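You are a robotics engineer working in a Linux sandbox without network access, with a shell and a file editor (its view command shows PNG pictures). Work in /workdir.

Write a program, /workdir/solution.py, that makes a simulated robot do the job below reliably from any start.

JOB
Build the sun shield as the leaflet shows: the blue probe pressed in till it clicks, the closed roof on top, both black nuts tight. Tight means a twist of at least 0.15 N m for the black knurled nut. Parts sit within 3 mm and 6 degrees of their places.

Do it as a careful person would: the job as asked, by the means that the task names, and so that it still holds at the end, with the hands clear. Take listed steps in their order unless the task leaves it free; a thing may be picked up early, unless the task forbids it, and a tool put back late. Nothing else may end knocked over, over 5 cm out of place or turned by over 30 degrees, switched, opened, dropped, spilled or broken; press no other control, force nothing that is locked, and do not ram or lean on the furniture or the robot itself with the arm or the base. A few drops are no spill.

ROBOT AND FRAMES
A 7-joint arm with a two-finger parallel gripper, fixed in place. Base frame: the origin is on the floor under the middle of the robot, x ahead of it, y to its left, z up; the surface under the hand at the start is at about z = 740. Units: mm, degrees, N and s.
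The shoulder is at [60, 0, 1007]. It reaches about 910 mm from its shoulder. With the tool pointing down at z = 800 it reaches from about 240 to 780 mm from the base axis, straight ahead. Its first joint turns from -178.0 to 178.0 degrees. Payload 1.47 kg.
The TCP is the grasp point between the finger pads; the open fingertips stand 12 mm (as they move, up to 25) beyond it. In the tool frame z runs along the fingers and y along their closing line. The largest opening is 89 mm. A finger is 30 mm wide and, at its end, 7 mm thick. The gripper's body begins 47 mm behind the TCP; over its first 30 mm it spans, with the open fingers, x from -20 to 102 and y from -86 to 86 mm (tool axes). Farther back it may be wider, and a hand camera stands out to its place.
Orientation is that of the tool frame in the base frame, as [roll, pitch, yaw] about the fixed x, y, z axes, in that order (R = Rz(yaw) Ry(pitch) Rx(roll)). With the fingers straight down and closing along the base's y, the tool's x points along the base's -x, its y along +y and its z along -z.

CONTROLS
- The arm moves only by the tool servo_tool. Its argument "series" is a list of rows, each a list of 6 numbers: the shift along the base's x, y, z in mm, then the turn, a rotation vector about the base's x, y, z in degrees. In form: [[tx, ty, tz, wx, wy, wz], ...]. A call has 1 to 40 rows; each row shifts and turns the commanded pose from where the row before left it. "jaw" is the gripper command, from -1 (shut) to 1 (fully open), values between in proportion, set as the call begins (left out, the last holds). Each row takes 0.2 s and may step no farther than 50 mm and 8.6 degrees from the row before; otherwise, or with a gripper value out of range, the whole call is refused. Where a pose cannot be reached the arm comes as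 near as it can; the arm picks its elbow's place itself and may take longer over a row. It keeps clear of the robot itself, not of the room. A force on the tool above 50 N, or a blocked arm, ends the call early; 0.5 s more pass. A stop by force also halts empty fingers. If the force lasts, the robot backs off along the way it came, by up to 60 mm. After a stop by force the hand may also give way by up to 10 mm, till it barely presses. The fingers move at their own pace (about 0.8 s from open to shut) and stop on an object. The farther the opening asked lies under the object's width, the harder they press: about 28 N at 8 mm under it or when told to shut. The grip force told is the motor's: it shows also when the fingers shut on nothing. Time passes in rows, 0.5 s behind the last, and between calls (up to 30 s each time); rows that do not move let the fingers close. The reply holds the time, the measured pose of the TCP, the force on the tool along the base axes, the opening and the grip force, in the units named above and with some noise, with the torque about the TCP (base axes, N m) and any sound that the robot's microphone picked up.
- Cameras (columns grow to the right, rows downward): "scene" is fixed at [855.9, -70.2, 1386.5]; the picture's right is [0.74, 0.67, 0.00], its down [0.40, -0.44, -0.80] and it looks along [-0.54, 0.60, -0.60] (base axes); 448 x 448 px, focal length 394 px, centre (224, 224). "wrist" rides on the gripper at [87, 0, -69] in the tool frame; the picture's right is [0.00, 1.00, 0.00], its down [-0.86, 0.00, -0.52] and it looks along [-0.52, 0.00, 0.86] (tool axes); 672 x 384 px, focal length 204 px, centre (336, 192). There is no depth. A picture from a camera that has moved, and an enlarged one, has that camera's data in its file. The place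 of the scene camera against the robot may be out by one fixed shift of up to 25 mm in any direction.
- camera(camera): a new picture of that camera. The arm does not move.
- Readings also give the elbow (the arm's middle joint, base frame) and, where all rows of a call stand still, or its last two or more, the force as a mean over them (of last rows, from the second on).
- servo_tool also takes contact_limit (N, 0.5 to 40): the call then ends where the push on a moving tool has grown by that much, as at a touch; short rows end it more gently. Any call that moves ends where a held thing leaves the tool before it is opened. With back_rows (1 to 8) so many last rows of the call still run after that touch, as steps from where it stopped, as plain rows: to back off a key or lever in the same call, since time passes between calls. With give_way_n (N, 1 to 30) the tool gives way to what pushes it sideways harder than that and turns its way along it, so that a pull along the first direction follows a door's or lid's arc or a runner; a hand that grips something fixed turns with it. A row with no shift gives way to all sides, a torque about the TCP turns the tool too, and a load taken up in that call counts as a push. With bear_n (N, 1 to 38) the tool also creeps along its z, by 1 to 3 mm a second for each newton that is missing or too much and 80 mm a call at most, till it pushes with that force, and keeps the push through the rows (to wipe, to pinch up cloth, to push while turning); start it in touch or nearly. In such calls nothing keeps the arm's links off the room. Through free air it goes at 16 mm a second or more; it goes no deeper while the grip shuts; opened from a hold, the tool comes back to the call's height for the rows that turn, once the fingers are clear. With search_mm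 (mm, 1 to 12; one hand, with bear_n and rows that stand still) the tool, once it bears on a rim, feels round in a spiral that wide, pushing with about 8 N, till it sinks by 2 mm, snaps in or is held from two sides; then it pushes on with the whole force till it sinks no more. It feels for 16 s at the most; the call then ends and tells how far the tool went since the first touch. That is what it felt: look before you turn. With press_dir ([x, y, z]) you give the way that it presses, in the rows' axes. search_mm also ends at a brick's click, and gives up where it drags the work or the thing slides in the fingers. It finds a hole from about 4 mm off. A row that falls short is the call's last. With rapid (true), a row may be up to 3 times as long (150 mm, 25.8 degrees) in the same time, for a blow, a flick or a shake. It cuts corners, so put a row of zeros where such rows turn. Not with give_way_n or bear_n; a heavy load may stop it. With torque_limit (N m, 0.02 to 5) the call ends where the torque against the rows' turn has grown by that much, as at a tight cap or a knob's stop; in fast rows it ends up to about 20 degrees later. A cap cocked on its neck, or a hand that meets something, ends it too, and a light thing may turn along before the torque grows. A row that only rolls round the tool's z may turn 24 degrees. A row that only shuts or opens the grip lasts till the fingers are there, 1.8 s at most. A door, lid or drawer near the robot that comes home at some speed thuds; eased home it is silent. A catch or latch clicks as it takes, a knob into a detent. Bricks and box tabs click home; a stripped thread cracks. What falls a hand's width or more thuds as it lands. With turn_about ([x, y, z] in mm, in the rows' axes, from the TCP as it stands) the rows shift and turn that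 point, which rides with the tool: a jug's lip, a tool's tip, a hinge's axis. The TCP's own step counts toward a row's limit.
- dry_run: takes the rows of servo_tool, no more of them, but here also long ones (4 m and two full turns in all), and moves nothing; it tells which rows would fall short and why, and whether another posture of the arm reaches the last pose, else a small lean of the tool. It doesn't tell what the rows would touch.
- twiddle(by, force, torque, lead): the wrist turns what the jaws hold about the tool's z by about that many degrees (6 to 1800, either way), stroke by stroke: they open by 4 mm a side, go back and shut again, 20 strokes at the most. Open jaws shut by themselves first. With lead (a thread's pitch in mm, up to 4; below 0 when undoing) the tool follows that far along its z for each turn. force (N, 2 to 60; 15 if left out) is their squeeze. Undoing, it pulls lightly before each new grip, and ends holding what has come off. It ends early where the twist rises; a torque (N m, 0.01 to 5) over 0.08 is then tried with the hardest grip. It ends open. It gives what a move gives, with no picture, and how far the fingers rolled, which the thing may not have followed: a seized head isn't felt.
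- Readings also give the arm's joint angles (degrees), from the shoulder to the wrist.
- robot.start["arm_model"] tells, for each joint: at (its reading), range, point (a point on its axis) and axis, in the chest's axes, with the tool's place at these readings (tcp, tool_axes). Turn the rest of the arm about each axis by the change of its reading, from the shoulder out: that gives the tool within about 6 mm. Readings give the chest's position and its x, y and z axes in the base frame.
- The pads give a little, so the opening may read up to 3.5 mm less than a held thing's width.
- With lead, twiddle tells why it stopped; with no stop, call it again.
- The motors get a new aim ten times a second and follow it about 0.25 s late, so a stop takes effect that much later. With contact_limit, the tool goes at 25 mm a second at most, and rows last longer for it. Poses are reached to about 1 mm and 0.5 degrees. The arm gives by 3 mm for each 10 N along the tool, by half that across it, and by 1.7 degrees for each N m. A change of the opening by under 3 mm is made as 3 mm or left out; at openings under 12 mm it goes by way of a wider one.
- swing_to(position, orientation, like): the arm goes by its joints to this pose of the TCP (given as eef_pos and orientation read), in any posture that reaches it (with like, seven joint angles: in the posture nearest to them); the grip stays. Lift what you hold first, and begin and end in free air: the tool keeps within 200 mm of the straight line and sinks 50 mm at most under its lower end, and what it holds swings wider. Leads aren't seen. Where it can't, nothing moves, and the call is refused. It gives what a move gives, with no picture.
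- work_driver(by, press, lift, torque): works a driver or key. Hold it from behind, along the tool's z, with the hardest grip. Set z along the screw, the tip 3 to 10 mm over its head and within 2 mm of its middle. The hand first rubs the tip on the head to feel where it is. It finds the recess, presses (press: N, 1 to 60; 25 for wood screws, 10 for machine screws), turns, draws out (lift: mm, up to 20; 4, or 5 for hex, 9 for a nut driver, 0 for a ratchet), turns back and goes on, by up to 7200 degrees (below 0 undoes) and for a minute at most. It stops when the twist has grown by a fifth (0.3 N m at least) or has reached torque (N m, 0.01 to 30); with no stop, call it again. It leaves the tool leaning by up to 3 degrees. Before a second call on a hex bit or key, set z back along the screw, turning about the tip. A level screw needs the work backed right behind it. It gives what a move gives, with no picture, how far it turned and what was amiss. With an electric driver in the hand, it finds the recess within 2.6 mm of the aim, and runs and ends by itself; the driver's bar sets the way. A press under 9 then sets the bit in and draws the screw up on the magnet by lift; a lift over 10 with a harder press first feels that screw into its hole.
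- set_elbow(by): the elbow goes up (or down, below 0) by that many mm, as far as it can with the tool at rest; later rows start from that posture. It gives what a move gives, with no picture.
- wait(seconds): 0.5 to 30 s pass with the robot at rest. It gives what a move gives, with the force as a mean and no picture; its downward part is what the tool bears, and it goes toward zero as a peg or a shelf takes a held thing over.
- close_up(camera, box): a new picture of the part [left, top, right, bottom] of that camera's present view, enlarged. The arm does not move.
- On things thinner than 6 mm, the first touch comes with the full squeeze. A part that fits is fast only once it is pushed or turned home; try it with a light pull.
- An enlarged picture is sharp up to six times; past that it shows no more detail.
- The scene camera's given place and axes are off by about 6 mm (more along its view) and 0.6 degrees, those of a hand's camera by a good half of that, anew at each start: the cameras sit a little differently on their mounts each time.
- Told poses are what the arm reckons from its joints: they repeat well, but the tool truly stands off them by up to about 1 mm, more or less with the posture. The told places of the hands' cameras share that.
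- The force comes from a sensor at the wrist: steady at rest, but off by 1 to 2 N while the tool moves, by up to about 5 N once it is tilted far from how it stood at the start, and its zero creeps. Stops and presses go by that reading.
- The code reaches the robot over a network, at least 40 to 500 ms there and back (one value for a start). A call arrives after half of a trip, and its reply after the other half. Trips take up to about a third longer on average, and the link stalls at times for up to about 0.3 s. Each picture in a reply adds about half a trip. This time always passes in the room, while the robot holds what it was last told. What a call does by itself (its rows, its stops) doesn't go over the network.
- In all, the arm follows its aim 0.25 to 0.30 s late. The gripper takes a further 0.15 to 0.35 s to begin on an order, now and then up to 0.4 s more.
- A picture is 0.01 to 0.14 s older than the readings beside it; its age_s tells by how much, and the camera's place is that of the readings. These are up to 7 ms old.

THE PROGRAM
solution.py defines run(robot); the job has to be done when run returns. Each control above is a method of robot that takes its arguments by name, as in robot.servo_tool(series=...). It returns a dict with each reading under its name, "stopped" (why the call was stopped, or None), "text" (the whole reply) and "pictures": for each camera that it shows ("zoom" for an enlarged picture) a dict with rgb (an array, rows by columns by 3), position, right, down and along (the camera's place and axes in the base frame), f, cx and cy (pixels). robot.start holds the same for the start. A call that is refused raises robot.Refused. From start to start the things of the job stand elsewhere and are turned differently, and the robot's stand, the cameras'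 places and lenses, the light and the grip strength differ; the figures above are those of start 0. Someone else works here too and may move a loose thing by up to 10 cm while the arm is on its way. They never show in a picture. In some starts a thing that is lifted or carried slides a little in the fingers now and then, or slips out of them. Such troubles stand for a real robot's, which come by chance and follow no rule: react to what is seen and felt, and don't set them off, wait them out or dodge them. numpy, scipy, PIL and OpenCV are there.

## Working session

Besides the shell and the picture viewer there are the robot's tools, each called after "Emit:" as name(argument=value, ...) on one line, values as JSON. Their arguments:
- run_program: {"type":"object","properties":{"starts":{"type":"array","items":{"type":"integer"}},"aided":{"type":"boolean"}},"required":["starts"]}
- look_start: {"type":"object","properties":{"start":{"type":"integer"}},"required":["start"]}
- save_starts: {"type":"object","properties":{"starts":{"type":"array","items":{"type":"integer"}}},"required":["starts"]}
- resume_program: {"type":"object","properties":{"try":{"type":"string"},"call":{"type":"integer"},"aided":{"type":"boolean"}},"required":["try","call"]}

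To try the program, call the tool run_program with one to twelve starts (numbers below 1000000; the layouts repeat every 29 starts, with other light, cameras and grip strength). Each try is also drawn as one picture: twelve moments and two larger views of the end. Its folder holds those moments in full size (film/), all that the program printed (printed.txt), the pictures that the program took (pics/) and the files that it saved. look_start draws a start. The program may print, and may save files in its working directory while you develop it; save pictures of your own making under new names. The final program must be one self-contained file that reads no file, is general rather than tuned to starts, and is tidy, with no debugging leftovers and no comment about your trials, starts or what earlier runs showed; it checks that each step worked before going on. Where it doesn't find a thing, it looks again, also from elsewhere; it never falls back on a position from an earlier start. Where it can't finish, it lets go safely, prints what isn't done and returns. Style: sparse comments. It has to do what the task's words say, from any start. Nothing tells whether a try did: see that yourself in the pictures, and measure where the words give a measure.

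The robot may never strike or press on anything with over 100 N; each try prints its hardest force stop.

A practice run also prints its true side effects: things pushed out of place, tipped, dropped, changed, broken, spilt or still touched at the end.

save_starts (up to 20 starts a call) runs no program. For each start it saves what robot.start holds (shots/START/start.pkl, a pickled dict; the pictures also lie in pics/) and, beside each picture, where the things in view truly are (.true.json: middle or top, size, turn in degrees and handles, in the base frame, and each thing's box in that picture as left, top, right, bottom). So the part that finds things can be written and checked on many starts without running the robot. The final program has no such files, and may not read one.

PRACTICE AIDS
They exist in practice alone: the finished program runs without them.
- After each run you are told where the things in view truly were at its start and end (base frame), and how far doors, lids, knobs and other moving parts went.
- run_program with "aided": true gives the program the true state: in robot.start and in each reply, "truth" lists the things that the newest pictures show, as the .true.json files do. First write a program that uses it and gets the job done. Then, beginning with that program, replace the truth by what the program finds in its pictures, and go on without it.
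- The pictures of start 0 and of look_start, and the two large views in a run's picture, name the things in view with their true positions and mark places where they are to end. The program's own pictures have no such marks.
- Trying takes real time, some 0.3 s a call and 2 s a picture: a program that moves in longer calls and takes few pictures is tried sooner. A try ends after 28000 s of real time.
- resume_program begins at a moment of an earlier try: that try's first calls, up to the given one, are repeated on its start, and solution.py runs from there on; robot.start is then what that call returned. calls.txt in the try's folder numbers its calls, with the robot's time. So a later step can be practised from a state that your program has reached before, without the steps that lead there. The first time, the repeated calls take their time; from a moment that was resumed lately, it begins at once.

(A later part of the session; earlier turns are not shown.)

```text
703.7 nut [-29.71  -0.12 119.88] [ 0.09 -0.08 -0.  ] 1.0
735.4 nut [-29.82  -0.22 119.44] [ 0.11 -0.11 -0.  ] 1.0
767.1 nut [-30.02  -0.2  118.47] [ 0.08 -0.11  0.  ] 0.99
796.6 nut [-30.18  -0.32 118.  ] [ 0.09 -0.12 -0.  ] 0.95
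814.9 track [-0.19  0.69  0.  ] -0.0031428366346517578 1.0
814.9    top [  0.55  -0.41 100.  ] -0.8139732243349158 0.5
817.1 nut [-29.87  -0.28 118.65] [ 0.1  -0.06 -0.  ] 0.98
DONE

start 7: the program ran to its end; ended at 1001 s after 453 calls; force stops 0; side effects: none; picture: runs/020_start7/film.png
truly, at the start (base frame, mm): white louvre ring middle [489.0, 508.0, 749.0], turned 155.0 degrees; white louvre ring middle [192.0, 425.0, 749.0], turned 26.0 degrees; white louvre ring middle [274.0, 515.0, 749.0], turned -50.0 degrees; white shield roof middle [501.0, 363.0, 749.0], turned -40.0 degrees; blue air probe middle [608.0, 403.0, 747.0], turned 8.0 degrees; black knurled nut middle [347.0, 620.0, 747.0], turned 53.0 degrees; black knurled nut middle [524.0, 430.0, 747.0], turned 40.0 degrees; wooden probe holder middle [397.0, 260.0, 747.0], turned -45.0 degrees; shield stand middle [383.0, 423.0, 805.0], turned -45.0 degrees
truly, at the end (base frame, mm): white louvre ring middle [383.0, 423.0, 795.0], turned 136.0 degrees; white louvre ring middle [383.0, 424.0, 831.0], turned -45.0 degrees; white louvre ring middle [383.0, 423.0, 813.0], turned -45.0 degrees; white shield roof middle [383.0, 424.0, 849.0], turned -45.0 degrees; black knurled nut middle [361.0, 444.0, 865.0], turned 12.0 degrees; black knurled nut middle [404.0, 403.0, 865.0], turned 11.0 degrees; shield stand middle [383.0, 423.0, 805.0], turned -44.0 degrees; wooden probe holder middle [397.0, 260.0, 747.0], turned -45.0 degrees; scrap tray middle [293.0, 753.0, 754.0], turned -45.0 degrees; shield leaflet middle [648.0, 701.0, 873.0], turned -42.0 degrees
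5.8 nut [ 30.77  -0.14 120.02] [ 0.11 -0.08 -0.  ] 1.0
616.0 nut [ 30.7   -0.12 119.08] [ 0.1 -0.1 -0. ] 1.0
648.5 nut [ 30.96  -0.14 118.4 ] [ 0.12 -0.07 -0.  ] 0.99
678.6 nut [ 31.02  -0.14 117.78] [ 0.09 -0.08  0.  ] 0.95
700.6 track [ 0.24 -0.38  0.  ] 0.002368183619012143 1.0
700.6    top [ -0.06  -0.04 100.  ] 0.3813247306048879 0.6893939393939394
702.3 nut [ 30.3    0.07 117.58] [ 0.07 -0.03 -0.  ] 0.97
707.5 locate nut [347.59 619.97 741.99] [ 0.5  -1.77  0.  ] 0.82
707.5 grip nut 24 True 0 0.1 59.99999999999999
718.5 locate nut [347.67 619.92 741.99] [ 0.08 -0.05  0.  ] 1.0
720.9 locate nut [347.87 619.96 741.99] [0.2  0.04 0.  ] 0.98
723.2 locate nut [347.85 619.73 741.99] [-0.02 -0.24  0.  ] 0.89
731.9 track [ 0.08 -0.04  0.  ] 0.00015579324551140417 1.0
731.9    top [ -0.06  -0.02 100.  ] 0.33136497621822514 0.6893939393939394
nut: the nut slipped out; trying again.
739.7 track [-0.32  0.    0.  ] 3.1371616870501384e-05 1.0
739.7    top [ -0.04  -0.03 100.  ] 0.3665674081916279 0.696969696969697
741.7 nut [-29.93   0.01 120.59] [-0.01  0.01  0.  ] 0.15
746.1 locate nut [347.94 621.97 741.99] [ 0.05 -0.92  0.  ] 0.88
746.1 grip nut 24 True 0 0.1 59.99999999999999
756.2 locate nut [348.11 621.69 741.99] [ 0.17 -0.28  0.  ] 1.0
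758.6 locate nut [347.95 621.39 741.99] [-0.16 -0.3   0.  ] 1.0
760.9 locate nut [348.27 621.62 741.99] [0.32 0.23 0.  ] 0.92
768.9 track [0.23 0.11 0.  ] 0.00010673211428979812 1.0
768.9    top [ -0.05  -0.03 100.  ] 0.3872192851000875 0.696969696969697
774.1 held [-0.03 -0.1  27.72] [-0.33 -0.61  0.31 -0.15  0.21 -0.  ] 0.65 0.65 0.65
780.1 enter (0, 0, 0) [-29.93  -0.56 126.39] [-1.01 -1.    1.17]
786.2 sink [-30.32  -1.16 121.89] [-0.06 -0.16 -0.07]
790.3 track [ 0.02 -0.07  0.  ] -0.07143236292876054 1.0
790.3    top [ -0.11   0.02 100.  ] 0.2295784419768836 0.49242424242424243
792.1 nut [-29.55  -0.46 122.61] [ 0.16 -0.09  0.  ] 1.0
797.3 nut [-29.6   -0.56 122.29] [ 0.11 -0.12 -0.  ] 1.0
827.2 nut [-29.45  -0.69 121.45] [ 0.12 -0.12  0.  ] 1.0
859.3 nut [-29.68  -0.85 120.8 ] [ 0.1  -0.14 -0.  ] 1.0
888.9 nut [-29.75  -0.91 120.06] [ 0.1  -0.11 -0.  ] 1.0
918.0 nut [-30.08  -0.92 119.14] [ 0.08 -0.13  0.  ] 1.0
949.4 nut [-30.05  -0.97 118.47] [ 0.11 -0.1  -0.  ] 0.98
979.4 nut [-30.    -0.89 117.61] [ 0.08 -0.08  0.  ] 0.95
999.1 track [-1.18  0.03  0.  ] 0.002266157865108198 1.0
999.1    top [ -0.09   0.03 100.  ] 1.427618411024639 0.49242424242424243
1001.0 nut [-29.72  -0.29 118.62] [ 0.11 -0.06 -0.  ] 0.97
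DONE

start 9: the program ran to its end; ended at 682 s after 344 calls; force stops 0; side effects: none; picture: runs/020_start9/film.png
truly, at the start (base frame, mm): white louvre ring middle [193.0, 586.0, 749.0], turned 62.0 degrees; white louvre ring middle [348.0, 640.0, 749.0], turned 42.0 degrees; white louvre ring middle [529.0, 475.0, 749.0], turned 29.0 degrees; white shield roof middle [308.0, 373.0, 749.0], turned 84.0 degrees; blue air probe middle [463.0, 573.0, 747.0], turned 3.0 degrees; black knurled nut middle [444.0, 306.0, 747.0], turned -36.0 degrees; black knurled nut middle [489.0, 393.0, 747.0], turned -43.0 degrees; wooden probe holder middle [397.0, 331.0, 747.0], turned -45.0 degrees; shield stand middle [383.0, 494.0, 805.0], turned -45.0 degrees
truly, at the end (base frame, mm): white louvre ring middle [385.0, 492.0, 831.0], turned 132.0 degrees; white louvre ring middle [385.0, 492.0, 813.0], turned -48.0 degrees; white louvre ring middle [385.0, 492.0, 795.0], turned -48.0 degrees; white shield roof middle [385.0, 492.0, 849.0], turned 133.0 degrees; black knurled nut middle [444.0, 306.0, 747.0], turned -36.0 degrees; black knurled nut middle [405.0, 469.0, 867.0], turned 66.0 degrees; shield stand middle [385.0, 492.0, 805.0], turned -48.0 degrees; wooden probe holder middle [397.0, 331.0, 747.0], turned -45.0 degrees; shield leaflet middle [634.0, 755.0, 873.0], turned -44.0 degrees; scrap tray middle [293.0, 824.0, 754.0], turned -45.0 degrees
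e 0 0.6 84.14198146769503
430.6 locate roof [308.22 374.36 742.17] [-0.46  0.57  0.  ] 1.0
433.8 locate roof [308.04 374.26 742.17] [-0.18 -0.1   0.  ] 1.0
436.7 locate roof [308.02 374.69 742.17] [-0.02  0.43  0.  ] 0.946969696969697
446.4 track [0.13 0.06 0.  ] 0.19999789381137134 1.0
446.4    top [ 0.1  -0.21 82.  ] -0.09519931788906888 0.8939393939393939
452.9 held [ 3.34  0.06 23.17] [-1.22 -0.33  0.13 -0.25 -0.06 -0.31] 0.8333333333333334 0.8333333333333334 0.8333333333333334
460.7 enter (0, 0, 0) [ -0.14  -0.29 126.76] [-0.85 -0.3   0.25]
470.1 sink [ -0.77  -0.5  100.26] [-0.59 -0.32  0.73]
475.0 track [-0.12 -0.08  0.  ] -0.1447360829707236 0.95
475.0    top [ 3.86 -2.69 82.  ] 0.4704692158757666 0.5757575757575758
475.0 seated? roof [-0.64 -0.16  0.48] [ 0.22 -0.22  0.02] 0.7803030303030303
482.6 locate nut [490.47 393.92 742.17] [-0.94  0.15  0.  ] 1.0
482.6 grip nut 24 True 0 0.1 45.00000000000001
495.1 locate nut [490.38 394.73 742.17] [-0.09  0.81  0.  ] 1.0
498.3 locate nut [490.24 394.73 742.17] [-0.14  0.    0.  ] 0.98
501.2 locate nut [490.47 394.75 742.17] [0.23 0.02 0.  ] 0.89
510.2 track [-0.49 -0.17  0.  ] -0.32991343319258704 0.9814814814814815
510.2    top [ -0.55   0.38 100.  ] 0.038768683405919546 0.8863636363636364
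517.5 held [-0.67  0.11 27.48] [-1.25  0.35 -0.05  0.06  0.26 -0.  ] 0.59 0.59 0.59
530.5 enter (0, 0, 0) [ 30.29  -0.3  124.35] [ 0.06 -0.2   0.31]
538.1 sink [ 30.88  -0.79 121.95] [0.75 0.03 0.07]
543.7 track [0.26 0.08 0.  ] 0.43111994952732857 0.9814814814814815
543.7    top [ -0.63   0.43 100.  ] 0.2149738159103265 0.6818181818181818
546.3 nut [ 29.82  -0.15 121.45] [ 0.05 -0.1   0.  ] 1.0
553.0 nut [ 29.5   -0.06 121.94] [ 0.01 -0.06  0.  ] 0.85
579.2 nut [ 30.47  -0.55 121.23] [0.1  0.01 0.  ] 1.0
nut: a move fell short; trying again.
590.2 track [2.29 0.13 0.  ] -0.48288444939947794 0.9814814814814815
590.2    top [ -0.24   0.01 100.  ] -1.3954950311265009 0.6515151515151515
593.6 nut [ 29.99  -0.57 122.07] [ 0.12 -0.14 -0.  ] 1.0
601.5 nut [ 29.6   -0.74 121.74] [ 0.05 -0.11 -0.  ] 0.91
627.7 nut [ 30.44  -1.55 120.24] [ 0.16 -0.04  0.  ] 1.0
656.5 nut [ 30.63  -1.73 120.05] [ 0.01  0.02 -0.  ] 1.0
nut: a move fell short; trying again.
nut: the hand cannot rise; trying again.
nut: the hand cannot rise; trying again.
nut: the hand cannot rise; trying again.
nut: the hand cannot rise; trying again.
nut: the hand cannot rise; trying again.
nut: the hand cannot rise; trying again.
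GIVEUP too many attempts failed

start 10: the program ran to its end; ended at 645 s after 347 calls; force stops 0; side effects: none; picture: runs/020_start10/film.png
truly, at the start (base frame, mm): white louvre ring middle [203.0, 457.0, 749.0], turned 141.0 degrees; white louvre ring middle [244.0, 309.0, 749.0], turned 92.0 degrees; white louvre ring middle [340.0, 551.0, 749.0], turned -131.0 degrees; white shield roof middle [449.0, 480.0, 749.0], turned 126.0 degrees; blue air probe middle [447.0, 260.0, 747.0], turned 140.0 degrees; black knurled nut middle [509.0, 318.0, 747.0], turned -101.0 degrees; black knurled nut middle [460.0, 338.0, 747.0], turned 143.0 degrees; shield stand middle [348.0, 387.0, 805.0], turned -45.0 degrees; wooden probe holder middle [362.0, 225.0, 747.0], turned -45.0 degrees; scrap tray middle [258.0, 718.0, 754.0], turned -45.0 degrees
truly, at the end (base frame, mm): white louvre ring middle [349.0, 387.0, 813.0], turned 135.0 degrees; white louvre ring middle [348.0, 387.0, 795.0], turned 136.0 degrees; white louvre ring middle [349.0, 387.0, 831.0], turned -45.0 degrees; white shield roof middle [349.0, 387.0, 849.0], turned 135.0 degrees; black knurled nut middle [370.0, 366.0, 865.0], turned 107.0 degrees; wooden probe holder middle [362.0, 225.0, 747.0], turned -45.0 degrees; shield stand middle [348.0, 387.0, 805.0], turned -44.0 degrees
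(0, 0, 0) [  0.41   0.24 124.54] [-0.09 -0.02  0.09]
330.7 sink [ -0.2    0.38 100.25] [-0.23  0.05  0.72]
334.4 track [-0.26 -0.11  0.  ] 0.001359366923708194 0.9333333333333333
334.4    top [ 0.38 -1.82 82.  ] 0.0950417983007128 0.5227272727272727
334.4 seated? roof [0.27 0.43 0.44] [0.14 0.19 0.15] 0.7878787878787878
339.3 locate nut [460.22 337.63 740.64] [-0.84  0.38  0.  ] 0.88
339.3 grip nut 24 True 0 0.1 45.00000000000001
348.6 locate nut [460.48 337.8  740.64] [0.27 0.18 0.  ] 1.0
350.7 locate nut [460.29 337.63 740.64] [-0.2  -0.17  0.  ] 0.97
352.7 locate nut [460.37 337.78 740.64] [0.08 0.15 0.  ] 0.86
358.8 track [0.06 0.17 0.  ] -0.3433599669027103 1.0
358.8    top [  0.28   0.42 100.  ] 0.17679748781552007 0.8863636363636364
364.1 held [-0.9  -0.18 27.62] [-0.87 -0.22  0.16 -0.06 -1.27 -0.  ] 0.64 0.64 0.65
371.7 enter (0, 0, 0) [ 29.95  -0.48 124.43] [-0.32  0.16  0.21]
376.5 sink [ 29.32  -0.46 121.93] [0.03 0.43 0.14]
380.9 track [0.28 0.08 0.  ] 0.000888381500487867 1.0
380.9    top [  0.19   0.52 100.  ] 0.13042795008709618 0.6893939393939394
383.1 nut [ 29.93  -0.13 121.96] [ 0.06 -0.05  0.  ] 1.0
388.5 nut [ 29.97  -0.01 122.05] [ 0.06 -0.05 -0.  ] 1.0
418.0 nut [ 30.03   0.03 121.28] [ 0.07 -0.06 -0.  ] 1.0
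447.5 nut [ 30.13   0.09 120.79] [ 0.07 -0.05 -0.  ] 1.0
479.6 nut [ 30.44   0.13 120.02] [ 0.09 -0.05 -0.  ] 1.0
510.2 nut [ 30.5    0.03 119.29] [ 0.1  -0.09 -0.  ] 1.0
539.3 nut [ 30.55   0.12 118.65] [ 0.07 -0.06 -0.  ] 0.97
583.9 track [ 0.61 -0.61  0.  ] 0.0002652542316354811 1.0
583.9    top [ -0.1    0.66 100.  ] 0.8732778912107335 0.6818181818181818
585.5 nut [ 29.89   0.26 117.56] [ 0.01 -0.04  0.  ] 0.97
589.3 locate nut [509.68 317.98 740.64] [0.21 0.66 0.  ] 0.88
589.3 grip nut 24 True 0 0.1 29.999999999999996
598.5 locate nut [509.38 317.8  740.64] [-0.3  -0.18  0.  ] 0.99
600.7 locate nut [509.23 318.03 740.64] [-0.15  0.23  0.  ] 0.97
602.6 locate nut [509.22 318.08 740.64] [-0.01  0.05  0.  ] 0.83
nut: the arm was stopped on its way; trying again.
610.0 track [0.13 0.35 0.  ] -0.0005871447293372967 1.0
610.0    top [ -0.09   0.61 100.  ] 0.5772429604899401 0.6893939393939394
611.7 nut [-30.48  -0.03 120.08] [-0.03 -0.03 -0.  ] 0.17
616.2 locate nut [761.82 278.81 740.64] [3.01 2.34 0.  ] 0.07
618.5 locate nut [755.01 -27.74 740.64] [-3.8  -4.21  0.  ] 0.07
636.6 locate nut [ 691.22 -105.45  740.64] [2.28 2.18 0.  ] 0.07
644.7 locate nut [276.62 134.68 740.64] [ 1.06 -1.19  0.  ] 0.07
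GIVEUP no loose nut was found

start 11: the program ran to its end; ended at 822 s after 351 calls; force stops 0; side effects: none; picture: runs/020_start11/film.png
truly, at the start (base frame, mm): white louvre ring middle [290.0, 303.0, 749.0], turned 135.0 degrees; white louvre ring middle [268.0, 583.0, 749.0], turned 54.0 degrees; white louvre ring middle [208.0, 409.0, 749.0], turned 16.0 degrees; white shield roof middle [568.0, 335.0, 749.0], turned -11.0 degrees; blue air probe middle [351.0, 324.0, 747.0], turned 147.0 degrees; black knurled nut middle [489.0, 170.0, 747.0], turned 172.0 degrees; black knurled nut middle [310.0, 461.0, 747.0], turned -66.0 degrees; shield stand middle [419.0, 387.0, 805.0], turned -45.0 degrees; wooden probe holder middle [433.0, 225.0, 747.0], turned -45.0 degrees
truly, at the end (base frame, mm): white louvre ring middle [419.0, 388.0, 795.0], turned 136.0 degrees; white louvre ring middle [418.0, 388.0, 831.0], turned 136.0 degrees; white louvre ring middle [419.0, 387.0, 813.0], turned -44.0 degrees; white shield roof middle [419.0, 388.0, 849.0], turned -44.0 degrees; black knurled nut middle [397.0, 409.0, 865.0], turned 142.0 degrees; black knurled nut middle [440.0, 367.0, 865.0], turned -119.0 degrees; shield stand middle [418.0, 388.0, 805.0], turned -44.0 degrees; wooden probe holder middle [433.0, 225.0, 747.0], turned -45.0 degrees; scrap tray middle [329.0, 718.0, 754.0], turned -45.0 degrees; shield leaflet middle [685.0, 667.0, 873.0], turned -43.0 degrees
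0.  ] -0.25754328350689093 1.0
338.4    top [  0.48  -0.04 100.  ] 0.23874824368323289 0.8863636363636364
344.0 held [-0.87 -0.12 28.73] [-0.81 -0.13  0.86 -0.04 -0.37 -0.  ] 0.78 0.78 0.78
353.0 enter (0, 0, 0) [ 29.82  -0.39 124.43] [-0.79 -0.16  0.08]
358.2 sink [ 29.56   0.25 121.23] [0.05 0.44 0.45]
362.1 track [0.11 0.03 0.  ] 0.5197618282703615 1.0
362.1    top [  0.48  -0.05 100.  ] 0.059464105617905716 0.696969696969697
363.9 nut [ 30.22  -0.23 121.86] [ 0.1  -0.07 -0.  ] 1.0
369.0 nut [ 30.24  -0.49 122.14] [ 0.13 -0.13 -0.  ] 1.0
397.8 nut [ 30.27  -0.53 120.9 ] [ 0.1  -0.09  0.  ] 1.0
427.0 nut [ 30.05  -0.54 120.47] [ 0.07 -0.09  0.  ] 1.0
456.4 nut [ 30.54  -0.6  119.78] [ 0.13 -0.06  0.  ] 1.0
485.8 nut [ 30.3   -0.58 119.  ] [ 0.07 -0.1   0.  ] 1.0
514.6 nut [ 30.41  -0.63 118.35] [ 0.1  -0.08  0.  ] 1.0
544.6 nut [ 30.36  -0.85 117.77] [ 0.13 -0.13  0.  ] 0.95
564.5 track [ 0.58 -0.41  0.  ] 0.30497998355895106 1.0
564.5    top [  0.26   0.15 100.  ] -0.31205054630873974 0.7045454545454546
566.2 nut [ 30.16  -0.05 117.8 ] [ 0.07 -0.04  0.  ] 0.98
571.2 locate nut [488.63 169.44 740.34] [-0.98  1.7   0.  ] 1.0
571.2 grip nut 24 True 0 0.5 45.00000000000001
581.5 locate nut [488.64 169.39 740.34] [ 0.01 -0.05  0.  ] 1.0
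583.9 locate nut [488.46 169.25 740.34] [-0.18 -0.15  0.  ] 0.98
586.0 locate nut [488.51 169.25 740.34] [ 0.04 -0.    0.  ] 0.88
592.6 track [0.06 0.29 0.  ] 0.4890308143703237 1.0
592.6    top [  0.14   0.11 100.  ] -0.30716119575214407 0.7121212121212122
599.1 held [-0.54 -0.02 28.2 ] [-0.62 -0.51  0.94 -0.12 -0.54 -0.  ] 0.68 0.68 0.68
604.9 enter (0, 0, 0) [-30.15  -0.47 126.16] [-0.15  0.34 -0.14]
610.2 sink [-30.35  -0.11 121.26] [-0.05  0.64  0.16]
614.0 track [-0.44 -0.21  0.  ] -0.5236474125533732 1.0
614.0    top [  0.13   0.13 100.  ] -0.321419054757655 0.49242424242424243
615.8 nut [-29.42   0.1  121.06] [ 0.08  0.   -0.  ] 1.0
620.8 nut [-29.63   0.25 121.54] [ 0.04 -0.07  0.  ] 1.0
649.6 nut [-29.83   0.25 121.08] [ 0.07 -0.09  0.  ] 1.0
679.6 nut [-29.93   0.34 120.29] [ 0.06 -0.07  0.  ] 0.95
710.5 nut [-29.9    0.35 119.65] [ 0.08 -0.09  0.  ] 1.0
740.3 nut [-30.01   0.33 118.92] [ 0.09 -0.1   0.  ] 1.0
770.0 nut [-30.44   0.3  118.65] [ 0.06 -0.11  0.  ] 0.95
799.3 nut [-30.87   0.27 117.75] [ 0.06 -0.12  0.  ] 0.95
819.8 track [-0.68  0.34  0.  ] 0.09854711789512294 1.0
819.8    top [  0.11   0.09 100.  ] 0.7061632126677466 0.49242424242424243
821.4 nut [-30.     0.02 117.77] [ 0.06 -0.04 -0.  ] 0.98
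DONE
```

```bash
cd /workdir && for s in 3 4 9; do echo == $s; grep -n -A4 twidd runs/020_start$s/trace.txt | cut -c1-520 | tail -22; done
```

```text
== 3
260:260 401.1 twidd tighten<fasten<<lambda> {'by': 360, 'torque': 0.22, 'lead': 0.7} [476.0, 401.3, 891.7] [180.0, 0.0, -135.8] F [0.17, 0.29, -0.09] [-0.02, 0.05, -0.01] w 38.1 0.0 [ 65  27 -25  97  13  59 172] ['fingers rolled: 360.0', 'strokes: 3']
261-261    pic 72 close<see_nut<tighten
262-262 403.4 servo go<move<settle  [474.6, 402.3, 892.1] [179.9, 0.3, -171.5] F [0.4, 0.0, 0.0] [0.01, 0.05, 0.0] w 38.1 0.1 [  95   90 -110   91   90  109  176] ['out of reach, approached as far as the arm can: row 6 (row 6: joint 7 at its end (1 is at the shoulder); short by 0.0 mm and 6.0 degrees)']
263-263 404.5 servo go<rise<travel  [474.1, 402.2, 917.9] [-179.9, -0.2, -170.9] F [0.4, 0.2, 0.0] [-0.02, 0.05, -0.01] w 38.1 0.1 [  94   87 -111   89   87  111  175] ['out of reach, approached as far as the arm can: row 2 (row 2: joint 7 at its end (1 is at the shoulder); short by 11.0 mm and 1.0 degrees)']
264-264 405.4 servo go<rise<travel  [474.2, 402.0, 917.6] [-179.9, -0.2, -170.9] F [0.32, 0.24, -0.13] [-0.04, 0.05, -0.01] w 38.1 0.2 [  94   87 -111   89   87  111  175] 
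--
275:275 439.6 twidd tighten<fasten<<lambda> {'by': 360, 'torque': 0.22, 'lead': 0.7} [475.8, 400.9, 890.8] [179.7, 0.1, -135.9] F [0.12, 0.06, -0.15] [0.01, 0.01, -0.01] w 38.1 0.0 [ 65  27 -25  97  13  59 171] ['fingers rolled: 360.0', 'strokes: 3']
276-276    pic 76 close<see_nut<tighten
277-277 442.5 servo go<move<settle  [476.9, 399.5, 890.6] [179.9, 0.1, -171.4] F [0.0, 0.1, 0.0] [-0.01, -0.01, -0.01] w 38.1 0.1 [  95   90 -109   91   90  109  175] ['out of reach, approached as far as the arm can: row 6 (row 6: joint 7 at its end (1 is at the shoulder); short by 0.0 mm and 6.0 degrees)']
278-278 444.6 servo go<rise<travel  [473.6, 401.2, 927.5] [179.9, 0.1, -170.9] F [0.2, 0.0, 0.0] [0.01, 0.01, -0.01] w 38.1 0.0 [  94   88 -113   89   88  113  175] ['out of reach, approached as far as the arm can: row 3 (row 3: joint 7 at its end (1 is at the shoulder); short by 18.0 mm and 0.0 degrees)']
279-279 446.3 servo go<rise<travel  [475.2, 400.8, 928.1] [179.9, 0.1, -170.9] F [0.23, 0.04, -0.14] [0.0, -0.03, -0.01] w 38.1 0.0 [  93   88 -113   88   88  113  175] 
--
290:290 481.7 twidd tighten<fasten<<lambda> {'by': 360, 'torque': 0.22, 'lead': 0.7} [475.7, 400.9, 889.1] [179.7, 0.0, -135.9] F [0.22, -0.03, -0.27] [0.0, 0.02, -0.01] w 38.1 0.1 [ 65  27 -25  97  13  59 171] ['fingers rolled: 360.0', 'strokes: 3']
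291-291    pic 80 close<see_nut<tighten
292-292 484.1 servo go<move<settle  [474.1, 401.9, 889.2] [-180.0, 0.1, -171.4] F [0.2, -0.2, -0.4] [0.02, 0.01, -0.01] w 38.1 0.0 [  96   89 -108   92   88  108  175] ['out of reach, approached as far as the arm can: row 6 (row 6: joint 7 at its end (1 is at the shoulder); short by 1.0 mm and 6.0 degrees)']
293-293 485.2 servo go<rise<travel  [473.2, 402.0, 915.1] [179.9, -0.1, -170.9] F [0.3, 0.0, -0.3] [0.01, 0.03, 0.0] w 38.1 0.0 [  95   88 -111   90   88  111  175] ['out of reach, approached as far as the arm can: row 2 (row 2: joint 7 at its end (1 is at the shoulder); short by 11.0 mm and 0.0 degrees)']
294-294 486.1 servo go<rise<travel  [473.2, 402.0, 915.2] [179.9, 0.0, -170.9] F [0.19, 0.0, -0.19] [0.01, 0.02, 0.0] w 38.1 0.0 [  95   88 -111   90   88  111  175] 
== 4
303-303    pic 84 close<see_nut<tighten
304-304 525.7 servo go<move<settle  [404.2, 471.8, 890.3] [-180.0, -0.2, 45.1] F [-0.2, -0.5, -0.2] [0.08, -0.04, -0.01] w 35.3 0.0 [59 26 -6 96  3 59  7] 
305-305 526.7 servo go<move<settle  [404.0, 471.9, 890.1] [-180.0, -0.2, 45.0] F [-0.3, -0.5, -0.3] [0.09, -0.06, -0.01] w 35.3 0.1 [59 26 -6 96  3 59  7] 
306-306 527.7 servo go<move<settle  [404.2, 473.1, 889.9] [-180.0, -0.2, 45.0] F [-0.2, -0.3, -0.3] [0.06, -0.04, -0.01] w 35.3 0.1 [59 26 -6 95  3 59  7] 
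--
308:308 548.4 twidd tighten<fasten<<lambda> {'by': 360, 'torque': 0.22, 'lead': 0.7} [404.4, 472.2, 890.8] [-180.0, -0.2, -134.9] F [-0.11, -0.35, -0.28] [0.06, 0.0, -0.01] w 35.3 0.1 [ 84  31 -38  94  21  62 175] ['fingers rolled: 360.0', 'strokes: 3']
309-309    pic 85 close<see_nut<tighten
310-310 551.4 servo go<move<settle  [405.4, 471.1, 889.7] [-179.9, -0.2, -161.0] F [0.1, -0.2, -0.4] [0.03, 0.01, -0.01] w 35.3 0.1 [ 104   90 -109   89   90  109  176] ['out of reach, approached as far as the arm can: row 5 (row 5: joint 7 at its end (1 is at the shoulder); short by 0.0 mm and 7.0 degrees)']
311-311 552.6 servo go<rise<travel  [405.1, 470.7, 917.3] [-179.9, -0.3, -160.5] F [-0.4, -0.4, -0.4] [0.07, -0.07, -0.01] w 35.3 0.1 [ 102   88 -112   87   89  112  175] ['out of reach, approached as far as the arm can: row 2 (row 2: joint 7 at its end (1 is at the shoulder); short by 9.0 mm and 0.0 degrees)']
312-312 553.7 servo go<rise<travel  [405.0, 470.8, 917.3] [-179.9, -0.3, -160.5] F [-0.37, -0.43, -0.45] [0.08, -0.06, -0.01] w 35.3 0.1 [ 102   88 -112   87   89  112  175] 
--
323:323 588.7 twidd tighten<fasten<<lambda> {'by': 360, 'torque': 0.22, 'lead': 0.7} [404.4, 472.3, 889.1] [179.8, 0.0, -134.9] F [-0.08, 0.04, -0.39] [0.02, -0.05, -0.01] w 35.3 0.1 [ 84  31 -38  94  21  62 175] ['fingers rolled: 360.0', 'strokes: 3']
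324-324    pic 89 close<see_nut<tighten
325-325 591.7 servo go<move<settle  [405.0, 471.5, 888.3] [179.9, -0.2, -160.4] F [-0.1, -0.3, -0.6] [0.05, -0.03, -0.01] w 35.3 0.0 [ 104   88 -107   89   88  107  175] ['out of reach, approached as far as the arm can: row 5 (row 5: joint 7 at its end (1 is at the shoulder); short by 0.0 mm and 7.0 degrees)']
326-326 593.8 servo go<rise<travel  [403.2, 472.6, 919.8] [180.0, -0.1, -160.5] F [0.0, -0.3, -0.5] [0.05, -0.03, -0.01] w 35.3 0.0 [ 102   89 -113   87   90  113  176] ['out of reach, approached as far as the arm can: row 2 (row 2: joint 7 at its end (1 is at the shoulder); short by 7.0 mm and 0.0 degrees)']
327-327 594.8 servo go<rise<travel  [402.8, 472.8, 919.6] [179.9, -0.2, -160.4] F [-0.31, -0.06, -0.56] [0.01, -0.06, -0.01] w 35.3 0.0 [ 102   89 -113   87   90  113  176] 
--
339:339 631.2 twidd tighten<fasten<<lambda> {'by': 360, 'torque': 0.22, 'lead': 0.7} [404.8, 472.5, 887.6] [179.8, -0.1, -134.7] F [-0.51, -0.24, -0.11] [0.04, -0.1, -0.01] w 36.4 0.0 [ 84  31 -37  94  21  61 175] ['fingers rolled: 360.0', 'strokes: 3']
340-340    pic 93 close<see_nut<tighten
341-341 633.6 servo go<move<settle  [403.6, 472.8, 888.2] [-180.0, 0.0, -160.6] F [-0.5, -0.1, -0.3] [0.03, -0.09, -0.02] w 36.4 0.1 [ 105   86 -105   90   86  105  175] ['out of reach, approached as far as the arm can: row 5 (row 5: joint 7 at its end (1 is at the shoulder); short by 0.0 mm and 7.0 degrees)']
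342-342 634.9 servo go<rise<travel  [402.8, 472.7, 915.2] [179.8, -0.1, -160.2] F [-0.4, -0.2, -0.5] [0.04, -0.07, -0.02] w 36.4 0.1 [ 102   91 -114   88   93  115  175] ['out of reach, approached as far as the arm can: row 2 (row 2: joint 7 at its end (1 is at the shoulder); short by 10.0 mm and 0.0 degrees)']
343-343 635.9 servo go<rise<travel  [403.3, 472.4, 915.3] [179.7, -0.2, -160.2] F [-0.34, -0.28, -0.35] [0.04, -0.07, -0.01] w 36.4 0.0 [ 102   91 -114   87   92  115  175] 
== 9
300:300 579.2 twidd tighten<fasten<<lambda> {'by': 360, 'torque': 0.22, 'lead': 0.7} [404.7, 473.1, 892.7] [179.8, -0.1, -135.8] F [-0.54, -0.5, 0.41] [0.0, 0.0, 0.0] w 35.2 0.0 [ 86  32 -40  94  23  63 176] ['fingers rolled: 360.0', 'strokes: 3']
301-301    pic 83 close<see_nut<tighten
302-302 581.7 servo go<move<settle  [405.0, 473.9, 892.8] [179.8, 0.2, -160.4] F [0.5, -0.3, -0.3] [0.02, 0.06, 0.0] w 35.2 0.0 [ 105   84 -104   89   84  104  175] ['out of reach, approached as far as the arm can: row 4 (row 4: joint 7 at its end (1 is at the shoulder); short by 0.0 mm and 3.0 degrees)']
303-303 583.3 servo go<rise<travel  [403.1, 473.9, 927.7] [179.8, -0.1, -160.0] F [-0.1, 0.0, -0.5] [0.0, -0.01, 0.0] w 35.2 0.0 [ 101   90 -116   86   93  116  175] ['out of reach, approached as far as the arm can: row 3 (row 3: joint 7 at its end (1 is at the shoulder); short by 20.0 mm and 1.0 degrees)']
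304-304 584.5 servo go<rise<travel  [403.1, 473.9, 927.6] [179.7, -0.1, -160.0] F [-0.08, -0.04, -0.53] [0.02, 0.03, 0.0] w 35.2 0.2 [ 101   90 -116   86   93  116  175] 
--
318:318 627.7 twidd tighten<fasten<<lambda> {'by': 360, 'torque': 0.22, 'lead': 0.7} [406.0, 469.5, 891.7] [179.5, 0.0, -136.2] F [-0.05, -0.11, 0.03] [0.02, 0.0, -0.01] w 38.0 0.0 [ 86  32 -40  95  23  62 175] ['fingers rolled: 360.0', 'strokes: 3']
319-319    pic 87 close<see_nut<tighten
320-320 634.8 servo go<move<settle  [406.4, 469.3, 891.2] [-180.0, 0.0, 43.7] F [0.3, 0.0, -0.1] [0.0, 0.06, 0.0] w 38.0 0.0 [61 26 -9 96  4 59  7] 
321-321 636.0 servo go<move<settle  [405.5, 470.3, 891.7] [-180.0, 0.0, 43.7] F [0.3, 0.1, 0.0] [-0.02, 0.04, 0.0] w 38.0 0.1 [61 26 -9 95  4 59  7] 
322:322 656.5 twidd tighten<fasten<<lambda> {'by': 360, 'torque': 0.22, 'lead': 0.7} [404.9, 469.4, 890.7] [179.9, 0.1, -136.4] F [0.07, 0.09, -0.15] [0.01, 0.02, 0.0] w 38.0 0.1 [ 87  32 -41  95  23  62 175] ['fingers rolled: 360.0', 'strokes: 3']
323-323    pic 88 close<see_nut<tighten
324-324 659.1 servo go<move<settle  [402.2, 471.6, 891.5] [179.9, 0.6, -161.1] F [0.6, -0.3, -0.1] [0.04, 0.08, -0.01] w 38.0 0.1 [ 104   92 -112   90   92  111  176] ['out of reach, approached as far as the arm can: row 4 (row 4: joint 7 at its end (1 is at the shoulder); short by 1.0 mm and 3.0 degrees)']
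325-325 660.6 servo go<rise<travel  [403.1, 470.1, 912.2] [-179.9, 0.0, -160.6] F [0.2, 0.2, -0.2] [-0.03, 0.02, 0.0] w 38.0 0.1 [ 102   91 -114   88   92  114  175] ['out of reach, approached as far as the arm can: row 2 (row 2: joint 7 at its end (1 is at the shoulder); short by 16.0 mm and 0.0 degrees)']
326-326 661.9 servo go<rise<travel  [402.8, 470.4, 911.9] [-179.9, 0.0, -160.6] F [-0.07, -0.07, -0.15] [0.02, -0.02, 0.0] w 38.0 0.1 [ 102   91 -114   88   92  114  175] 
```

```bash
cd /workdir && grep -n "left the tool\|heard" runs/020_start*/trace.txt | grep -v twidd | cut -c1-330; tail -42 runs/020_start10/trace.txt | head -16 | cut -c1-400
```

```text
runs/020_start0/trace.txt:84:84 124.0 servo press<plug_in<insert_probe  [437.8, 406.9, 819.0] [-179.9, -62.3, 45.1] F [2.81, 0.88, 13.22] [0.14, 0.09, 0.29] w 14.9 28.3 [ 47  37   2 142   4 -62  -1] ['heard: snap']
runs/020_start1/trace.txt:84:84 146.6 servo press<plug_in<insert_probe  [295.4, 405.5, 819.2] [179.8, -61.0, 45.1] F [0.95, 1.03, 11.75] [0.18, -0.13, 0.12] w 14.3 28.2 [-48 -58 119 159   4 -56  59] ['heard: snap']
runs/020_start1/trace.txt:330:330 713.9 servo go<rise<travel  [380.2, 238.2, 943.1] [180.0, 0.0, 29.9] F [0.2, -0.5, 0.1] [0.07, 0.03, 0.02] w 0.0 19.9 [ 32 -12   4 134   1  58   6] ['heard: thud', 'stopped in row 7: the held thing left the tool; the commanded pose is now the measured one']
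runs/020_start10/trace.txt:82:82 118.2 servo press<plug_in<insert_probe  [331.5, 370.7, 819.2] [-179.5, -62.5, 44.7] F [-1.08, 2.01, 11.55] [0.03, -0.27, -0.35] w 14.4 27.7 [ 31  41  31 156  19 -80 -16] ['heard: snap']
runs/020_start10/trace.txt:323:323 608.7 swing swing<travel<view_stand  [387.0, 343.0, 967.5] [-179.5, -2.7, 38.4] F [-1.4, 5.0, 3.5] [-0.51, -0.08, 0.01] w 0.0 22.9 [ 47  -1  -1 119   0  60   8] ['heard: thud', 'stopped: the held thing left the tool; the commanded pose is now the measured one']
runs/020_start10/trace.txt:324:324 610.0 swing swing<travel<view_stand  [290.9, 327.8, 960.2] [179.9, -4.1, 44.9] F [0.0, -0.2, -0.3] [0.04, -0.01, -0.02] w 0.0 22.7 [ 51 -16   4 135   0  56  10] ['heard: thud']
runs/020_start11/trace.txt:63:63 88.3 servo press<plug_in<insert_probe  [402.3, 370.5, 816.4] [179.3, -62.5, 45.7] F [-0.01, 1.33, 11.18] [0.19, -0.18, -0.1] w 14.8 28.1 [ 49  36   1 151   4 -70   0] ['heard: snap']
runs/020_start3/trace.txt:61:61 85.2 servo press<plug_in<insert_probe  [436.6, 405.2, 818.7] [-179.4, -62.4, 44.6] F [0.76, 1.3, 11.76] [0.16, -0.16, -0.03] w 15.0 22.4 [ 42  38   7 142   5 -62  -4] ['heard: snap']
runs/020_start4/trace.txt:88:88 147.6 servo press<plug_in<insert_probe  [366.8, 477.6, 817.4] [179.6, -62.8, 45.1] F [1.43, 1.77, 11.96] [0.28, -0.21, 0.05] w 14.8 27.9 [  49   21   11  131 -154   38  162] ['heard: snap']
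runs/020_start5/trace.txt:61:61 82.8 servo press<plug_in<insert_probe  [401.6, 370.6, 819.7] [-179.0, -62.5, 43.7] F [2.1, -0.31, 10.2] [0.41, -0.23, 0.28] w 15.0 27.3 [ 48  36   1 151   5 -69   0] ['heard: snap']
runs/020_start6/trace.txt:62:62 81.4 servo press<plug_in<insert_probe  [473.8, 301.3, 818.6] [179.8, -61.2, 45.3] F [1.22, 0.88, 11.3] [0.18, -0.24, -0.03] w 14.7 26.0 [ 46  37 -19 148 -20 -68  11] ['heard: snap']
runs/020_start7/trace.txt:129:129 209.9 servo press<plug_in<insert_probe  [367.2, 406.4, 819.1] [179.8, -62.6, 44.7] F [4.24, 1.9, 12.96] [-0.08, 0.17, 0.16] w 14.5 26.8 [ 30  42  33 148  20 -73 -21] ['heard: snap']
runs/020_start7/trace.txt:370:370 727.9 servo go<rise<travel  [347.8, 620.8, 863.5] [179.8, -0.3, 60.1] F [1.0, 0.2, 1.6] [-0.01, 0.16, -0.01] w 0.0 19.8 [64 50  3 60 -2 70  6] ['stopped in row 4: the held thing left the tool; the commanded pose is now the measured one']
runs/020_start9/trace.txt:85:85 166.4 servo press<plug_in<insert_probe  [367.8, 477.3, 821.4] [-179.5, -63.1, 44.9] F [-2.19, 3.59, 8.77] [0.31, -0.58, -0.41] w 14.4 28.1 [  46   21   15  132 -156   38  162] ['heard: snap']
306    pic 84 close<see_nut<nut_on
307 587.2 swing swing<travel<look_down  [310.9, 335.2, 1065.9] [179.8, -16.0, 53.3] F [-0.3, -0.1, 0.2] [0.0, -0.05, -0.04] w 35.5 0.1 [ 52 -24   1 129   0  59   0] 
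308    pic 85 wide<search<fetch
309 589.3 swing swing<travel<look_down  [457.8, 279.6, 944.4] [-179.6, -15.7, 35.2] F [0.0, 0.0, -0.4] [0.0, -0.02, -0.04] w 35.5 0.1 [ 35  -5   0 132   1  38  -1] 
310    pic 86 close<locate<search
311    pic 87 wide<search<fetch
312 591.0 servo hold_still<jaws<pick {'jaw': -0.26} [458.4, 280.8, 945.6] [-179.8, -16.0, 35.3] F [-0.41, -0.26, -0.37] [0.04, -0.06, -0.03] w 32.9 0.2 [ 35  -5   0 132   0  38   0] 
313 592.5 swing swing<travel<pick  [510.0, 318.0, 946.2] [179.9, 0.0, 29.9] F [0.1, 0.0, -0.7] [-0.01, -0.01, -0.02] w 32.9 0.1 [ 35  16   0 100   0  64   5] 
314 598.5 servo feel<travel<pick {'contact_limit': 6} [509.7, 318.1, 813.6] [179.9, -0.1, 30.0] F [0.3, -0.4, -0.5] [0.06, 0.02, -0.02] w 32.9 0.1 [ 35  26   0 108   0  45   6] 
315    pic 88 close<locate<pick
316 600.7 servo feel<pick<fetch {'contact_limit': 5} [509.5, 317.8, 787.8] [179.9, -0.1, 30.0] F [0.2, -0.2, -0.3] [0.03, 0.02, -0.02] w 32.9 0.2 [ 35  29   1 109   0  42   6] 
317    pic 89 close<locate<pick
318 602.6 servo feel<pick<fetch {'contact_limit': 5} [510.0, 318.3, 768.6] [179.9, -0.1, 30.0] F [0.0, -0.1, -0.7] [0.01, -0.01, -0.02] w 32.9 0.0 [ 35  31   1 109  -1  39   6] 
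319    pic 90 close<locate<pick
320 604.0 servo hold_still<jaws<pick {'jaw': -1.0} [510.0, 318.3, 768.7] [179.9, -0.1, 30.0] F [0.11, -0.22, -0.36] [0.02, -0.01, -0.02] w 23.6 28.1 [ 35  31   1 109  -1  39   6] 
321 605.4 servo go<move<pick  [509.4, 317.8, 793.4] [179.9, -0.1, 30.0] F [0.0, -0.4, -0.5] [0.05, -0.01, -0.03] w 23.6 27.8 [ 35  28   1 109  -1  42   6] 
```

```bash
cd /workdir && grep twidd runs/020_start*/trace.txt | sed 's/.*start\([0-9]*\).*0.7} \[[^]]*\] \(\[[^]]*\]\).* w /\1 \2 /' | cut -c1-250 | awk 'NR%3==0' | head -40; ls runs/020_start10 runs/020_start10/film; tail -30 runs/020_start10/trace.txt | cut -c1-200
```

```text
0 [179.9, 0.1, -133.9] 35.3 0.1 [ 63  26 -23  97  12  59 170] ['fingers rolled: 360.0', 'strokes: 3']
0 [179.9, -0.1, -134.0] 35.3 0.1 [ 63  27 -23  97  12  59 170] ['fingers rolled: 360.0', 'strokes: 3']
0 [-179.6, -0.2, 45.4] 38.1 0.0 [39 25 13 97 -6 58  8] ['fingers rolled: 360.0', 'strokes: 4']
0 [-179.5, 0.0, 46.1] 37.5 0.1 [34 26 18 97 -9 58 10] ['fingers rolled: 360.0', 'strokes: 4']
1 [179.6, -0.2, 44.2] 38.0 0.1 [ 45   8  12 121  -3  51  14] ['fingers rolled: 360.0', 'strokes: 4']
1 [179.9, 0.0, 44.8] 38.0 0.0 [ 33   9  24 120  -5  51  14] ['fingers rolled: 360.0', 'strokes: 4']
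1 [-179.9, -0.2, 71.2] 37.2 0.1 [ 29  10  28 121  -6  51 -12] ['fingers rolled: 27.0', 'strokes: 2', 'stopped: the twist at the wrist rose to the torque asked for']
1 [179.5, -0.2, 44.5] 35.1 0.1 [ 40  12  24 117  -7  52  23] ['fingers rolled: 360.0', 'strokes: 4']
1 [-179.9, -0.3, 44.9] 35.1 0.1 [ 37  12  27 118  -7  51  23] ['fingers rolled: 360.0', 'strokes: 4']
10 [-179.7, 0.3, 44.5] 35.1 0.1 [ 33   8  18 122  -2  52   7] ['fingers rolled: 360.0', 'strokes: 4']
10 [-179.7, 0.2, 44.5] 35.1 0.1 [ 27   8  23 122  -4  51   8] ['fingers rolled: 360.0', 'strokes: 4']
11 [179.7, -0.2, 45.7] 35.2 0.0 [ 31  16  14 111  -5  54   2] ['fingers rolled: 360.0', 'strokes: 4']
11 [179.8, -0.2, 45.9] 35.2 0.1 [ 26  16  19 111  -7  54   3] ['fingers rolled: 360.0', 'strokes: 4']
11 [179.9, -0.1, 45.5] 36.4 0.0 [ 40  16  11 110  -4  54   8] ['fingers rolled: 360.0', 'strokes: 4']
11 [-179.4, 0.0, 46.1] 35.2 0.0 [ 31  17  20 110  -7  54   9] ['fingers rolled: 360.0', 'strokes: 4']
11 [-179.9, -0.1, 52.6] 35.2 0.1 [ 30  17  23 110  -8  54   3] ['fingers rolled: 41.0', 'strokes: 2', 'stopped: the twist at the wrist rose to the torque asked for']
3 [179.7, 0.0, -135.9] 38.1 0.1 [ 65  27 -25  97  13  59 171] ['fingers rolled: 360.0', 'strokes: 3']
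4 [179.8, 0.0, -134.9] 35.3 0.1 [ 84  31 -38  94  21  62 175] ['fingers rolled: 360.0', 'strokes: 3']
5 [-179.3, 0.0, 45.2] 38.1 0.1 [ 30  16  14 110  -4  54   1] ['fingers rolled: 360.0', 'strokes: 4']
5 [-179.8, 0.2, 44.8] 38.1 0.1 [ 26  17  19 110  -6  55   3] ['fingers rolled: 360.0', 'strokes: 4']
5 [179.9, 0.4, 44.8] 37.7 0.2 [ 40  16  11 110  -4  55   8] ['fingers rolled: 360.0', 'strokes: 4']
5 [-180.0, 0.5, 45.2] 37.7 0.1 [ 32  17  20 109  -7  55  10] ['fingers rolled: 360.0', 'strokes: 4']
6 [-179.9, -0.2, -135.0] 35.7 0.1 [ 55  19 -24 107   9  56 162] ['fingers rolled: 360.0', 'strokes: 3']
6 [179.8, 0.2, -134.8] 35.1 0.0 [ 55  19 -24 108   9  55 162] ['fingers rolled: 360.0', 'strokes: 3']
6 [-179.8, -0.2, -136.7] 38.1 0.1 [ 59  17 -21 110   7  55 171] ['fingers rolled: 360.0', 'strokes: 3']
6 [179.7, -0.3, 43.3] 37.5 0.1 [ 25  16  16 110  -6  54   0] ['fingers rolled: 360.0', 'strokes: 4']
6 [179.5, -0.3, 59.3] 36.3 0.1 [ 21  16  20 111  -7  53 -14] ['fingers rolled: 34.0', 'strokes: 2', 'stopped: the twist at the wrist rose to the torque asked for']
7 [179.4, -0.1, 43.7] 35.2 0.0 [ 33  17  18 110  -7  54  11] ['fingers rolled: 360.0', 'strokes: 4']
7 [-179.6, 0.0, 43.8] 35.2 0.0 [ 30  17  21 110  -7  54  10] ['fingers rolled: 360.0', 'strokes: 4']
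7 [179.6, -0.2, 43.4] 35.2 0.1 [ 41  18  16 108  -6  55  17] ['fingers rolled: 360.0', 'strokes: 4']
7 [179.7, -0.5, 43.6] 35.2 0.1 [ 36  18  22 108  -9  55  18] ['fingers rolled: 360.0', 'strokes: 4']
9 [179.8, -0.1, -135.8] 35.2 0.0 [ 86  32 -40  94  23  63 176] ['fingers rolled: 360.0', 'strokes: 3']
runs/020_start10:
calls.txt
film
film.png
log.pkl
pics
printed.txt
solution.py
trace.txt

runs/020_start10/film:
00_0s.png
01_26s.png
02_57s.png
03_85s.png
04_113s.png
05_144s.png
06_179s.png
07_227s.png
08_284s.png
09_372s.png
10_510s.png
11_645s.png
318 602.6 servo feel<pick<fetch {'contact_limit': 5} [510.0, 318.3, 768.6] [179.9, -0.1, 30.0] F [0.0, -0.1, -0.7] [0.01, -0.01, -0.02] w 32.9 0.0 [ 35  31   1 109  -1  39   6] 
319    pic 90 close<locate<pick
320 604.0 servo hold_still<jaws<pick {'jaw': -1.0} [510.0, 318.3, 768.7] [179.9, -0.1, 30.0] F [0.11, -0.22, -0.36] [0.02, -0.01, -0.02] w 23.6 28.1 [ 35  31   1 109  -1  39   6] 
321 605.4 servo go<move<pick  [509.4, 317.8, 793.4] [179.9, -0.1, 30.0] F [0.0, -0.4, -0.5] [0.05, -0.01, -0.03] w 23.6 27.8 [ 35  28   1 109  -1  42   6] 
322 607.4 servo go<rise<travel  [509.0, 318.0, 943.6] [179.9, 0.0, 30.0] F [0.2, -0.4, -0.8] [0.06, 0.01, -0.02] w 23.6 27.7 [ 34  16   2 100   0  64   6] 
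323 608.7 swing swing<travel<view_stand  [387.0, 343.0, 967.5] [-179.5, -2.7, 38.4] F [-1.4, 5.0, 3.5] [-0.51, -0.08, 0.01] w 0.0 22.9 [ 47  -1  -1 119   0  60   8] ['heard: thud', 'stopped: the held 
324 610.0 swing swing<travel<view_stand  [290.9, 327.8, 960.2] [179.9, -4.1, 44.9] F [0.0, -0.2, -0.3] [0.04, -0.01, -0.02] w 0.0 22.7 [ 51 -16   4 135   0  56  10] ['heard: thud']
325    pic 91 close<view_stand<track_stand
326 611.7 swing swing<travel<nut_on  [343.5, 423.0, 948.2] [179.9, 0.1, 44.8] F [-0.2, -0.5, -0.6] [0.08, -0.05, -0.02] w 0.0 22.6 [ 53   8   3 110   0  62  12] 
327    pic 92 close<see_nut<nut_on
328 613.4 swing swing<travel<look_down  [310.7, 335.4, 1065.7] [179.8, -16.0, 53.1] F [-0.6, -0.7, -0.1] [0.1, -0.11, -0.03] w 0.0 22.6 [ 51 -24   2 129   1  59   0] 
329    pic 93 wide<search<fetch
330 616.2 swing swing<travel<look_down  [700.8, 251.7, 944.8] [-179.9, -15.9, 21.4] F [-0.4, -0.9, -0.3] [0.08, -0.07, -0.01] w 0.0 22.2 [21 33  0 80  0 51  0] 
331    pic 94 close<locate<search
332 618.5 swing swing<travel<look_down  [696.0, -20.9, 945.4] [180.0, -16.2, -1.9] F [-0.8, -0.4, -0.4] [0.06, -0.15, 0.0] w 0.0 23.0 [-2 22  0 97  0 45  0] 
333    pic 95 close<locate<search
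334 621.3 swing swing<travel<look_down  [390.1, 438.9, 1064.7] [-179.9, -16.2, 52.9] F [-0.3, -0.1, -0.1] [0.01, -0.06, -0.03] w 0.0 22.9 [ 52   1   1 105   0  58   0] 
335    pic 96 wide<search<fetch
336 624.4 swing swing<travel<look_down  [160.8, 455.9, 1065.1] [-180.0, -16.0, 77.6] F [0.0, 0.1, -0.2] [0.0, -0.02, -0.02] w 0.0 22.5 [ 75 -15   2 121   1  58  -1] 
337    pic 97 wide<search<fetch
338 629.7 swing swing<travel<look_down  [410.3, 265.7, 1065.0] [-179.9, -16.1, 37.1] F [-0.5, -0.3, -0.1] [0.04, -0.09, -0.02] w 0.0 22.8 [ 37 -20   0 126   0  58   0] 
339    pic 98 wide<search<fetch
340 633.1 swing swing<travel<look_down  [245.7, 247.6, 1065.5] [-180.0, -16.1, 52.9] F [0.0, 0.0, -0.1] [-0.01, -0.02, -0.03] w 0.0 22.4 [ 52 -48   1 144   1  67  -1] 
341    pic 99 wide<search<fetch
342 636.6 swing swing<travel<look_down  [626.6, -96.9, 946.4] [-179.8, -16.1, -9.8] F [-0.6, -0.4, -0.1] [0.06, -0.11, 0.0] w 0.0 22.4 [ -9  10   0 113   0  40   0] 
343    pic 100 close<locate<search
344 640.6 swing swing<travel<look_down  [-19.9, 483.6, 1065.1] [180.0, -15.9, 99.5] F [0.2, 0.0, -0.3] [0.0, 0.02, -0.01] w 0.0 22.8 [102 -10  -2 117   0  58   0] 
345    pic 101 wide<search<fetch
346 644.7 swing swing<travel<look_down  [223.3, 101.8, 945.4] [180.0, -15.9, 32.1] F [-0.5, -0.3, -0.1] [0.04, -0.09, -0.02] w 0.0 22.1 [ 44 -87  -9 175 -12  77  11] 
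347    pic 102 close<locate<search
```

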